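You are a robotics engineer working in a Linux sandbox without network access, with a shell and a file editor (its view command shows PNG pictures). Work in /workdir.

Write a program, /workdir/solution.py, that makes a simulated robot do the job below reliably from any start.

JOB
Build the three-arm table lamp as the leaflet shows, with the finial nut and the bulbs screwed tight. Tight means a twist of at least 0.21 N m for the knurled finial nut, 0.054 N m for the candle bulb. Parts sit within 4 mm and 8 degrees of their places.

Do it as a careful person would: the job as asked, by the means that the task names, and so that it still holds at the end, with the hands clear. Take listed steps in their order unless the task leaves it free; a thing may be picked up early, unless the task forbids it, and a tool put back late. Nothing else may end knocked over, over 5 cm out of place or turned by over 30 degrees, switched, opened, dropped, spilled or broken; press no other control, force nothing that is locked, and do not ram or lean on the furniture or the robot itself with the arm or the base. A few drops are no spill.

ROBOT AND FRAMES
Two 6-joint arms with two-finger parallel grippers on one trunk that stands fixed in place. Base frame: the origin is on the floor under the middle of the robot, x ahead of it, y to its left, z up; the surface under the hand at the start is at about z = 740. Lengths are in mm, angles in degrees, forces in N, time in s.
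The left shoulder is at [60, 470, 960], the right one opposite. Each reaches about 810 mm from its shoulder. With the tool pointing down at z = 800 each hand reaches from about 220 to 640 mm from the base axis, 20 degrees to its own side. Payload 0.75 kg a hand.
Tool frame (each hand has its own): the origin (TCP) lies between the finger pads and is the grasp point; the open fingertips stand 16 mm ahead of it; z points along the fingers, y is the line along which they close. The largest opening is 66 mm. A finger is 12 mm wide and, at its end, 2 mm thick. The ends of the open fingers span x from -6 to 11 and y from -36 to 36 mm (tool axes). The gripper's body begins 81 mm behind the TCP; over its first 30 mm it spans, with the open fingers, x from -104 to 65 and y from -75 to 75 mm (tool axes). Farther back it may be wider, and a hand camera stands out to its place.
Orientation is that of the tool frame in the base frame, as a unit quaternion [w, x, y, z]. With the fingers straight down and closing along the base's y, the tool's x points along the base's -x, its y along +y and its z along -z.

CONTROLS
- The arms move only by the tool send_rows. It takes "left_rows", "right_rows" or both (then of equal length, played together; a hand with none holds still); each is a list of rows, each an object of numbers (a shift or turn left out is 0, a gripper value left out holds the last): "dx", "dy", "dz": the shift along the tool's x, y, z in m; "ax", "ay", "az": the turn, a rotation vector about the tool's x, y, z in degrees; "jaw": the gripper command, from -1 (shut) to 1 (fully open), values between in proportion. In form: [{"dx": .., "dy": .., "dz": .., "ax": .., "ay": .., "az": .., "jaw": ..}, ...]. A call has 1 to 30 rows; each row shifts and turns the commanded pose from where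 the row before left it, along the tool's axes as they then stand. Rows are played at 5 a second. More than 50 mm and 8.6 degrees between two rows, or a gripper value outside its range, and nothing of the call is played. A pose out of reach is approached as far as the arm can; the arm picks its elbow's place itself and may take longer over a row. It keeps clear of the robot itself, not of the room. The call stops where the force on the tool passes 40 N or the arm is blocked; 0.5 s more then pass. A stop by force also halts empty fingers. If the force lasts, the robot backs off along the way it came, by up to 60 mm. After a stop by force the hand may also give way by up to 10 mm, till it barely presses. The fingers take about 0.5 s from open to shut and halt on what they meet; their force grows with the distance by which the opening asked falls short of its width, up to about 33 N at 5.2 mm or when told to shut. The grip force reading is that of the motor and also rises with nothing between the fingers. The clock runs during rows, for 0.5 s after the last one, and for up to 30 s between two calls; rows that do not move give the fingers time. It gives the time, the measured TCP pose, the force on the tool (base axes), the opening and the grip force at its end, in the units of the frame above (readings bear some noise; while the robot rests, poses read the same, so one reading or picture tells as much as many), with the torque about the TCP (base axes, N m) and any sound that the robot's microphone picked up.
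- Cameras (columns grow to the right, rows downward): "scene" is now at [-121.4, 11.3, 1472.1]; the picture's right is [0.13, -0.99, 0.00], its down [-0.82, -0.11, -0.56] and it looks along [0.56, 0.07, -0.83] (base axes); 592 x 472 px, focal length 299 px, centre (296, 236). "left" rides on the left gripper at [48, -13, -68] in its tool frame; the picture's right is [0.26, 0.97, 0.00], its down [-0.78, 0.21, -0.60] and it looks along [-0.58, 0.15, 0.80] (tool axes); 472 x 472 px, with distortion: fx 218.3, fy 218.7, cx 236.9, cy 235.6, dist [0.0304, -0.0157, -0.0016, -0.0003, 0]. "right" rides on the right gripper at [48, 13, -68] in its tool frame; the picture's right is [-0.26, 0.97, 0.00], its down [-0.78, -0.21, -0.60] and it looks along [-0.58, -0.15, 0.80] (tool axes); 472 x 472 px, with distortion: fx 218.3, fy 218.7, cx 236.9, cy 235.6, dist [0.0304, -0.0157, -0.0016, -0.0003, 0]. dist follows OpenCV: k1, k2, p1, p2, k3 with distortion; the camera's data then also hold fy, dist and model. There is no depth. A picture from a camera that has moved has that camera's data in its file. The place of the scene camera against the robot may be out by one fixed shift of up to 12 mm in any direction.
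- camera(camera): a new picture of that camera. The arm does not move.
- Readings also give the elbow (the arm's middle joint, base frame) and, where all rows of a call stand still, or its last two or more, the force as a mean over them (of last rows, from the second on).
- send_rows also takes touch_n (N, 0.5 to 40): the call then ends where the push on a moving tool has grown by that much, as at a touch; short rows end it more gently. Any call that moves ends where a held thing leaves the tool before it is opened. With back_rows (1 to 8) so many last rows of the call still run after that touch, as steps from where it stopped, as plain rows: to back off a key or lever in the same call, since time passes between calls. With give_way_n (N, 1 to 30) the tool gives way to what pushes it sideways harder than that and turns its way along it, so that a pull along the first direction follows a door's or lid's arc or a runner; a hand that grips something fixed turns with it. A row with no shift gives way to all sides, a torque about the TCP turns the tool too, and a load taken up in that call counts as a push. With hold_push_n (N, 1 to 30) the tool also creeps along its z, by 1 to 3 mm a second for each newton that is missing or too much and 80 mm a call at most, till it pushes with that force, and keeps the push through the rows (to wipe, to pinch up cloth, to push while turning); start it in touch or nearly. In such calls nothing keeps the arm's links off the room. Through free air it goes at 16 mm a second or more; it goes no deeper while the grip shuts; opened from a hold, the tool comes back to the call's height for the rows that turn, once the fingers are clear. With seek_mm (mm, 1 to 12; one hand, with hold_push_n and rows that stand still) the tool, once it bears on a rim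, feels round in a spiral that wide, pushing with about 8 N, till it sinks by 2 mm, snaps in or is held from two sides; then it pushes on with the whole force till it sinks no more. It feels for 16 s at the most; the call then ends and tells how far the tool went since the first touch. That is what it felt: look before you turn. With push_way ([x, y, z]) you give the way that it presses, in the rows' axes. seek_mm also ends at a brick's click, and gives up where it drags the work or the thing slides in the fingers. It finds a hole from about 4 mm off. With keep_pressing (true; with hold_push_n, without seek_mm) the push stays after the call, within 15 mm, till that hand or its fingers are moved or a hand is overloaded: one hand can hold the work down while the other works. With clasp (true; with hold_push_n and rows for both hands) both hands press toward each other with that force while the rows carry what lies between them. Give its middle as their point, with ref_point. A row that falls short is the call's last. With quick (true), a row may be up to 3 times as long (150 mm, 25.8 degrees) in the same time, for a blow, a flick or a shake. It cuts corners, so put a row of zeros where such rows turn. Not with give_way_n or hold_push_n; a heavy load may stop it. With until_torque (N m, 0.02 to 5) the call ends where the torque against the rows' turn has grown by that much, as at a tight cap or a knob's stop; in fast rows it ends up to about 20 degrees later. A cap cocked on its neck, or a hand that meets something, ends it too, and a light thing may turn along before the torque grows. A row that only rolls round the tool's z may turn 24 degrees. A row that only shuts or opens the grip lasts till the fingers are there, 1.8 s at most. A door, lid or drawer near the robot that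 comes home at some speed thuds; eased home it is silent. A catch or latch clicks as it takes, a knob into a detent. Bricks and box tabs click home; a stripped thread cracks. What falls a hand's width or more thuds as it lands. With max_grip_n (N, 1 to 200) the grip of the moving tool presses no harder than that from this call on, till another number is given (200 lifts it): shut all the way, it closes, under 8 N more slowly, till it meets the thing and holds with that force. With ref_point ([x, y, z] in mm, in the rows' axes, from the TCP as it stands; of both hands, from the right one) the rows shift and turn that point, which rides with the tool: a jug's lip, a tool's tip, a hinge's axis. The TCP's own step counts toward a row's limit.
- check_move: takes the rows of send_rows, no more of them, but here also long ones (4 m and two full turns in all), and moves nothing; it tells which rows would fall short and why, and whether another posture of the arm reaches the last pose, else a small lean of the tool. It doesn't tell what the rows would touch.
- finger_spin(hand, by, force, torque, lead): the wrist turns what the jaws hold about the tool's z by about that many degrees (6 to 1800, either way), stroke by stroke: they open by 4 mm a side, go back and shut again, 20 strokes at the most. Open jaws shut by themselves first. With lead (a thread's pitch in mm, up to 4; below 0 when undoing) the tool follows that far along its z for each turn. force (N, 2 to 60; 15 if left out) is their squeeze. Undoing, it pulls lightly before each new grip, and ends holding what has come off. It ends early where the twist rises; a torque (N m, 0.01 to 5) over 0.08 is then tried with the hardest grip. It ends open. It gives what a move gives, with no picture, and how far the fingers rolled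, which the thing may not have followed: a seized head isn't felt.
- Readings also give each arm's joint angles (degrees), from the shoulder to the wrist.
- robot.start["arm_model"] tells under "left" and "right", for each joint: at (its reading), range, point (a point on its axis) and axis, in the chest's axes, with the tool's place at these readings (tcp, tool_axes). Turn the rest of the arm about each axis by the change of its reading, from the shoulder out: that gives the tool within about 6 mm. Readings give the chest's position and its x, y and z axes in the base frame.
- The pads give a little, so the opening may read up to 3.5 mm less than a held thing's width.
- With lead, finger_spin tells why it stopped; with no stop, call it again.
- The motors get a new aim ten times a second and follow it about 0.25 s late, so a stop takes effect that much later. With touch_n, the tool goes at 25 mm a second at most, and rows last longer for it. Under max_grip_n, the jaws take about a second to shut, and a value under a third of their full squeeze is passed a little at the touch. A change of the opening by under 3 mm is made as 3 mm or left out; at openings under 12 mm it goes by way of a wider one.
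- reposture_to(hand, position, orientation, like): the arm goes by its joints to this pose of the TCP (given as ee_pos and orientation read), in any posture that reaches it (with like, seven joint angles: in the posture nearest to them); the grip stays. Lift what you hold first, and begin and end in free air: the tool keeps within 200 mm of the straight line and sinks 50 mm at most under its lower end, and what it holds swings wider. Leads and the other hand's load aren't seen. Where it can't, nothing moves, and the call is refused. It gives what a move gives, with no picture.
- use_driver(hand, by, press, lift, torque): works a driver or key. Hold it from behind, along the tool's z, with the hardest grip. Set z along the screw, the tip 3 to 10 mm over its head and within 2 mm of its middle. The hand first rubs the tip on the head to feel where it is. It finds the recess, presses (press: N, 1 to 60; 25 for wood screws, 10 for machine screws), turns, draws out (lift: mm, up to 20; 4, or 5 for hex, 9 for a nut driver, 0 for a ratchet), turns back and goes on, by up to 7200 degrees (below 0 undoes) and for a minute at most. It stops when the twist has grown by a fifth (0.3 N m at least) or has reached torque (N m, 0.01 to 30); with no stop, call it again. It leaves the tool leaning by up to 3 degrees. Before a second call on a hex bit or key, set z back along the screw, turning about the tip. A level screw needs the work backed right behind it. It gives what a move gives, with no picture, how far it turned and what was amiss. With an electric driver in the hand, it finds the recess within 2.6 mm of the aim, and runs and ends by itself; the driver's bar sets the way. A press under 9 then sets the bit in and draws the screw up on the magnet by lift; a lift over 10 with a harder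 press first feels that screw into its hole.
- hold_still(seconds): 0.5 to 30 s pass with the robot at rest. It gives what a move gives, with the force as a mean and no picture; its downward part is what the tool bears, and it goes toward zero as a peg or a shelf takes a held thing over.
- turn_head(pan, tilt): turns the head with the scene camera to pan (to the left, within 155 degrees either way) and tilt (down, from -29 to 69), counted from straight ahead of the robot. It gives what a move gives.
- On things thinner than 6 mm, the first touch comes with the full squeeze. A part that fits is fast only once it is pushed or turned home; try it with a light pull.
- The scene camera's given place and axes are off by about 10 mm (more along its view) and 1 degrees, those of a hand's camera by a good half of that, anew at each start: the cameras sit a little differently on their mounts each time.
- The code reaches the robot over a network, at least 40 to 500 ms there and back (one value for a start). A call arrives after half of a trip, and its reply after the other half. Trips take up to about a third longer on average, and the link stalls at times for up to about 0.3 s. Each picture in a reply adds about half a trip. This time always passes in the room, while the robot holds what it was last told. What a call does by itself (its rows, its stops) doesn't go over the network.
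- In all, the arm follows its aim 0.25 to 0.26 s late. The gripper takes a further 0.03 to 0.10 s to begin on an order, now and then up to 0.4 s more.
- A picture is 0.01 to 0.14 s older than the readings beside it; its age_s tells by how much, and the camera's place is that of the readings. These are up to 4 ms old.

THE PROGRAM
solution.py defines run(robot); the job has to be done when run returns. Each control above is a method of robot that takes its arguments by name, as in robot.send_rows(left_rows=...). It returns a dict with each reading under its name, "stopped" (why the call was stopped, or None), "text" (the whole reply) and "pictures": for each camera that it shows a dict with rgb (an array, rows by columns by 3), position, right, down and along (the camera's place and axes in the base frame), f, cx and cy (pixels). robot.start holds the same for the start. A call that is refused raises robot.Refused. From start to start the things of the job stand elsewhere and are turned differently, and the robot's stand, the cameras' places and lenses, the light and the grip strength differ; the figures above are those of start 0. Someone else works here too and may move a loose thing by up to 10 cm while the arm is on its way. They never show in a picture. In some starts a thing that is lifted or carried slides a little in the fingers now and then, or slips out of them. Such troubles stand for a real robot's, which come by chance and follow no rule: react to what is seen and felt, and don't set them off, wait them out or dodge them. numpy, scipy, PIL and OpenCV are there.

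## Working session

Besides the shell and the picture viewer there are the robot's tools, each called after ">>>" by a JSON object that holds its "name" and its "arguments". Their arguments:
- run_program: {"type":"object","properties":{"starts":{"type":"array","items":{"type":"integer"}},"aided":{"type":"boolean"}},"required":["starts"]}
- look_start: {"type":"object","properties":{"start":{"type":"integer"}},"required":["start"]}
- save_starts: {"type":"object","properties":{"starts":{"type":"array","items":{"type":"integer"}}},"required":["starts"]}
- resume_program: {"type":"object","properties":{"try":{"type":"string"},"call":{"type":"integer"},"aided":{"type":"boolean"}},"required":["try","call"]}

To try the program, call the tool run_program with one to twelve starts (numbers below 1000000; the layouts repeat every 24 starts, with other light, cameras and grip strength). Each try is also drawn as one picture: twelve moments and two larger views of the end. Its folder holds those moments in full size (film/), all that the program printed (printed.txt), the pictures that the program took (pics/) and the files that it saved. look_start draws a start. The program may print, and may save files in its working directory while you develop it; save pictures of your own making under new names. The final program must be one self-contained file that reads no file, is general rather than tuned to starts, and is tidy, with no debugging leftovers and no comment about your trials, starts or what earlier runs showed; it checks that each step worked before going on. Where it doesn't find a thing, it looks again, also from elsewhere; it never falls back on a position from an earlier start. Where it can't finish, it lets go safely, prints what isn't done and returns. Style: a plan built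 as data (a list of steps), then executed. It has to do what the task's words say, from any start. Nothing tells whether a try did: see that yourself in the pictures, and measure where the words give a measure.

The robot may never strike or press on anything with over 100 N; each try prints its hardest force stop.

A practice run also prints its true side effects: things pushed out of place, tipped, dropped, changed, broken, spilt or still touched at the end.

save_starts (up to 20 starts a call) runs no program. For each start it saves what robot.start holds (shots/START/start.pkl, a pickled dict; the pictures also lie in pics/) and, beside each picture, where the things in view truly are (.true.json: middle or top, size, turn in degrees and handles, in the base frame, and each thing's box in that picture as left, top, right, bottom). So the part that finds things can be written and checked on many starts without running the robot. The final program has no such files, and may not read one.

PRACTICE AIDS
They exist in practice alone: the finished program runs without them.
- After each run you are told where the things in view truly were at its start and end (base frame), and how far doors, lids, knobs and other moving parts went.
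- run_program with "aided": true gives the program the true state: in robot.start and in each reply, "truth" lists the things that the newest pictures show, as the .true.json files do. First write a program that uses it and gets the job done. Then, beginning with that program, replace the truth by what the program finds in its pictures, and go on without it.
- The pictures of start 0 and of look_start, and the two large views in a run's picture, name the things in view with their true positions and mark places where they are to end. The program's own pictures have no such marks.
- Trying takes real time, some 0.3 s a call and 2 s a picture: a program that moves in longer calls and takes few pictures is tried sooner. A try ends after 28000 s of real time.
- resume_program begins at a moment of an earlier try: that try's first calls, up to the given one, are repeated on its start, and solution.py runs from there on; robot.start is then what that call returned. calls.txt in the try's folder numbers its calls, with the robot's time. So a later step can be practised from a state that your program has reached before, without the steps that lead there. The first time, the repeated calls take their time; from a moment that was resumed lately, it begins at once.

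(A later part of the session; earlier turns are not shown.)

View /workdir/dev/b.png

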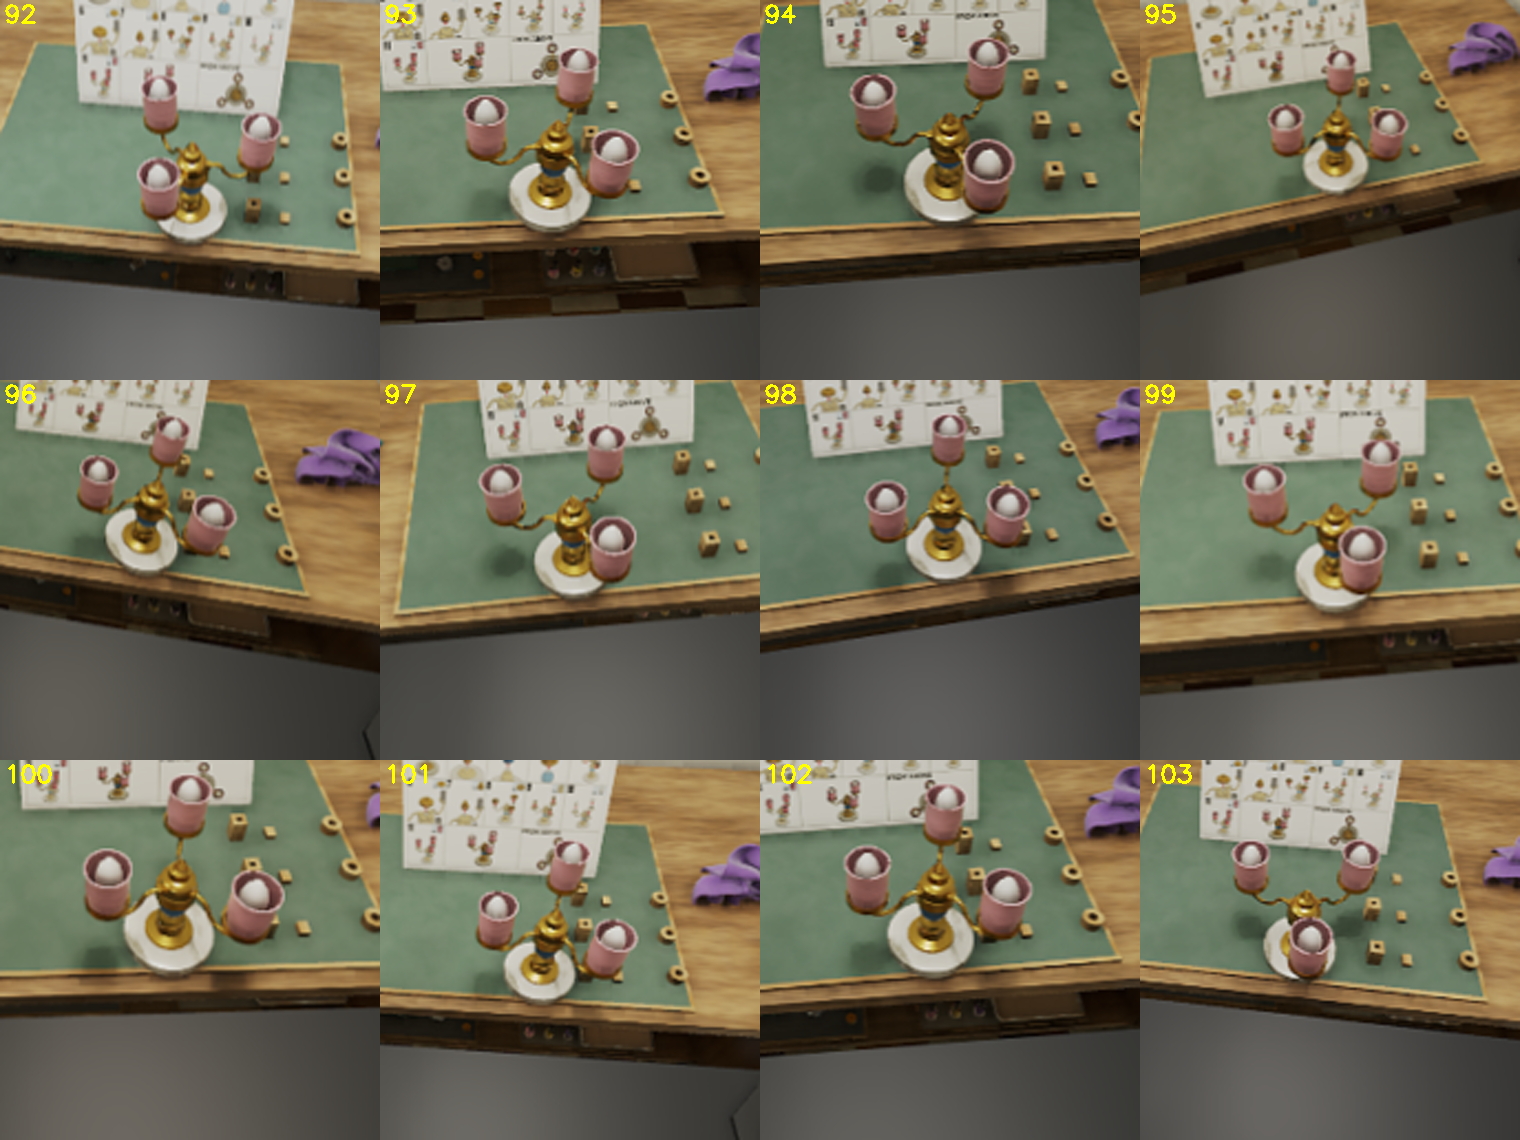

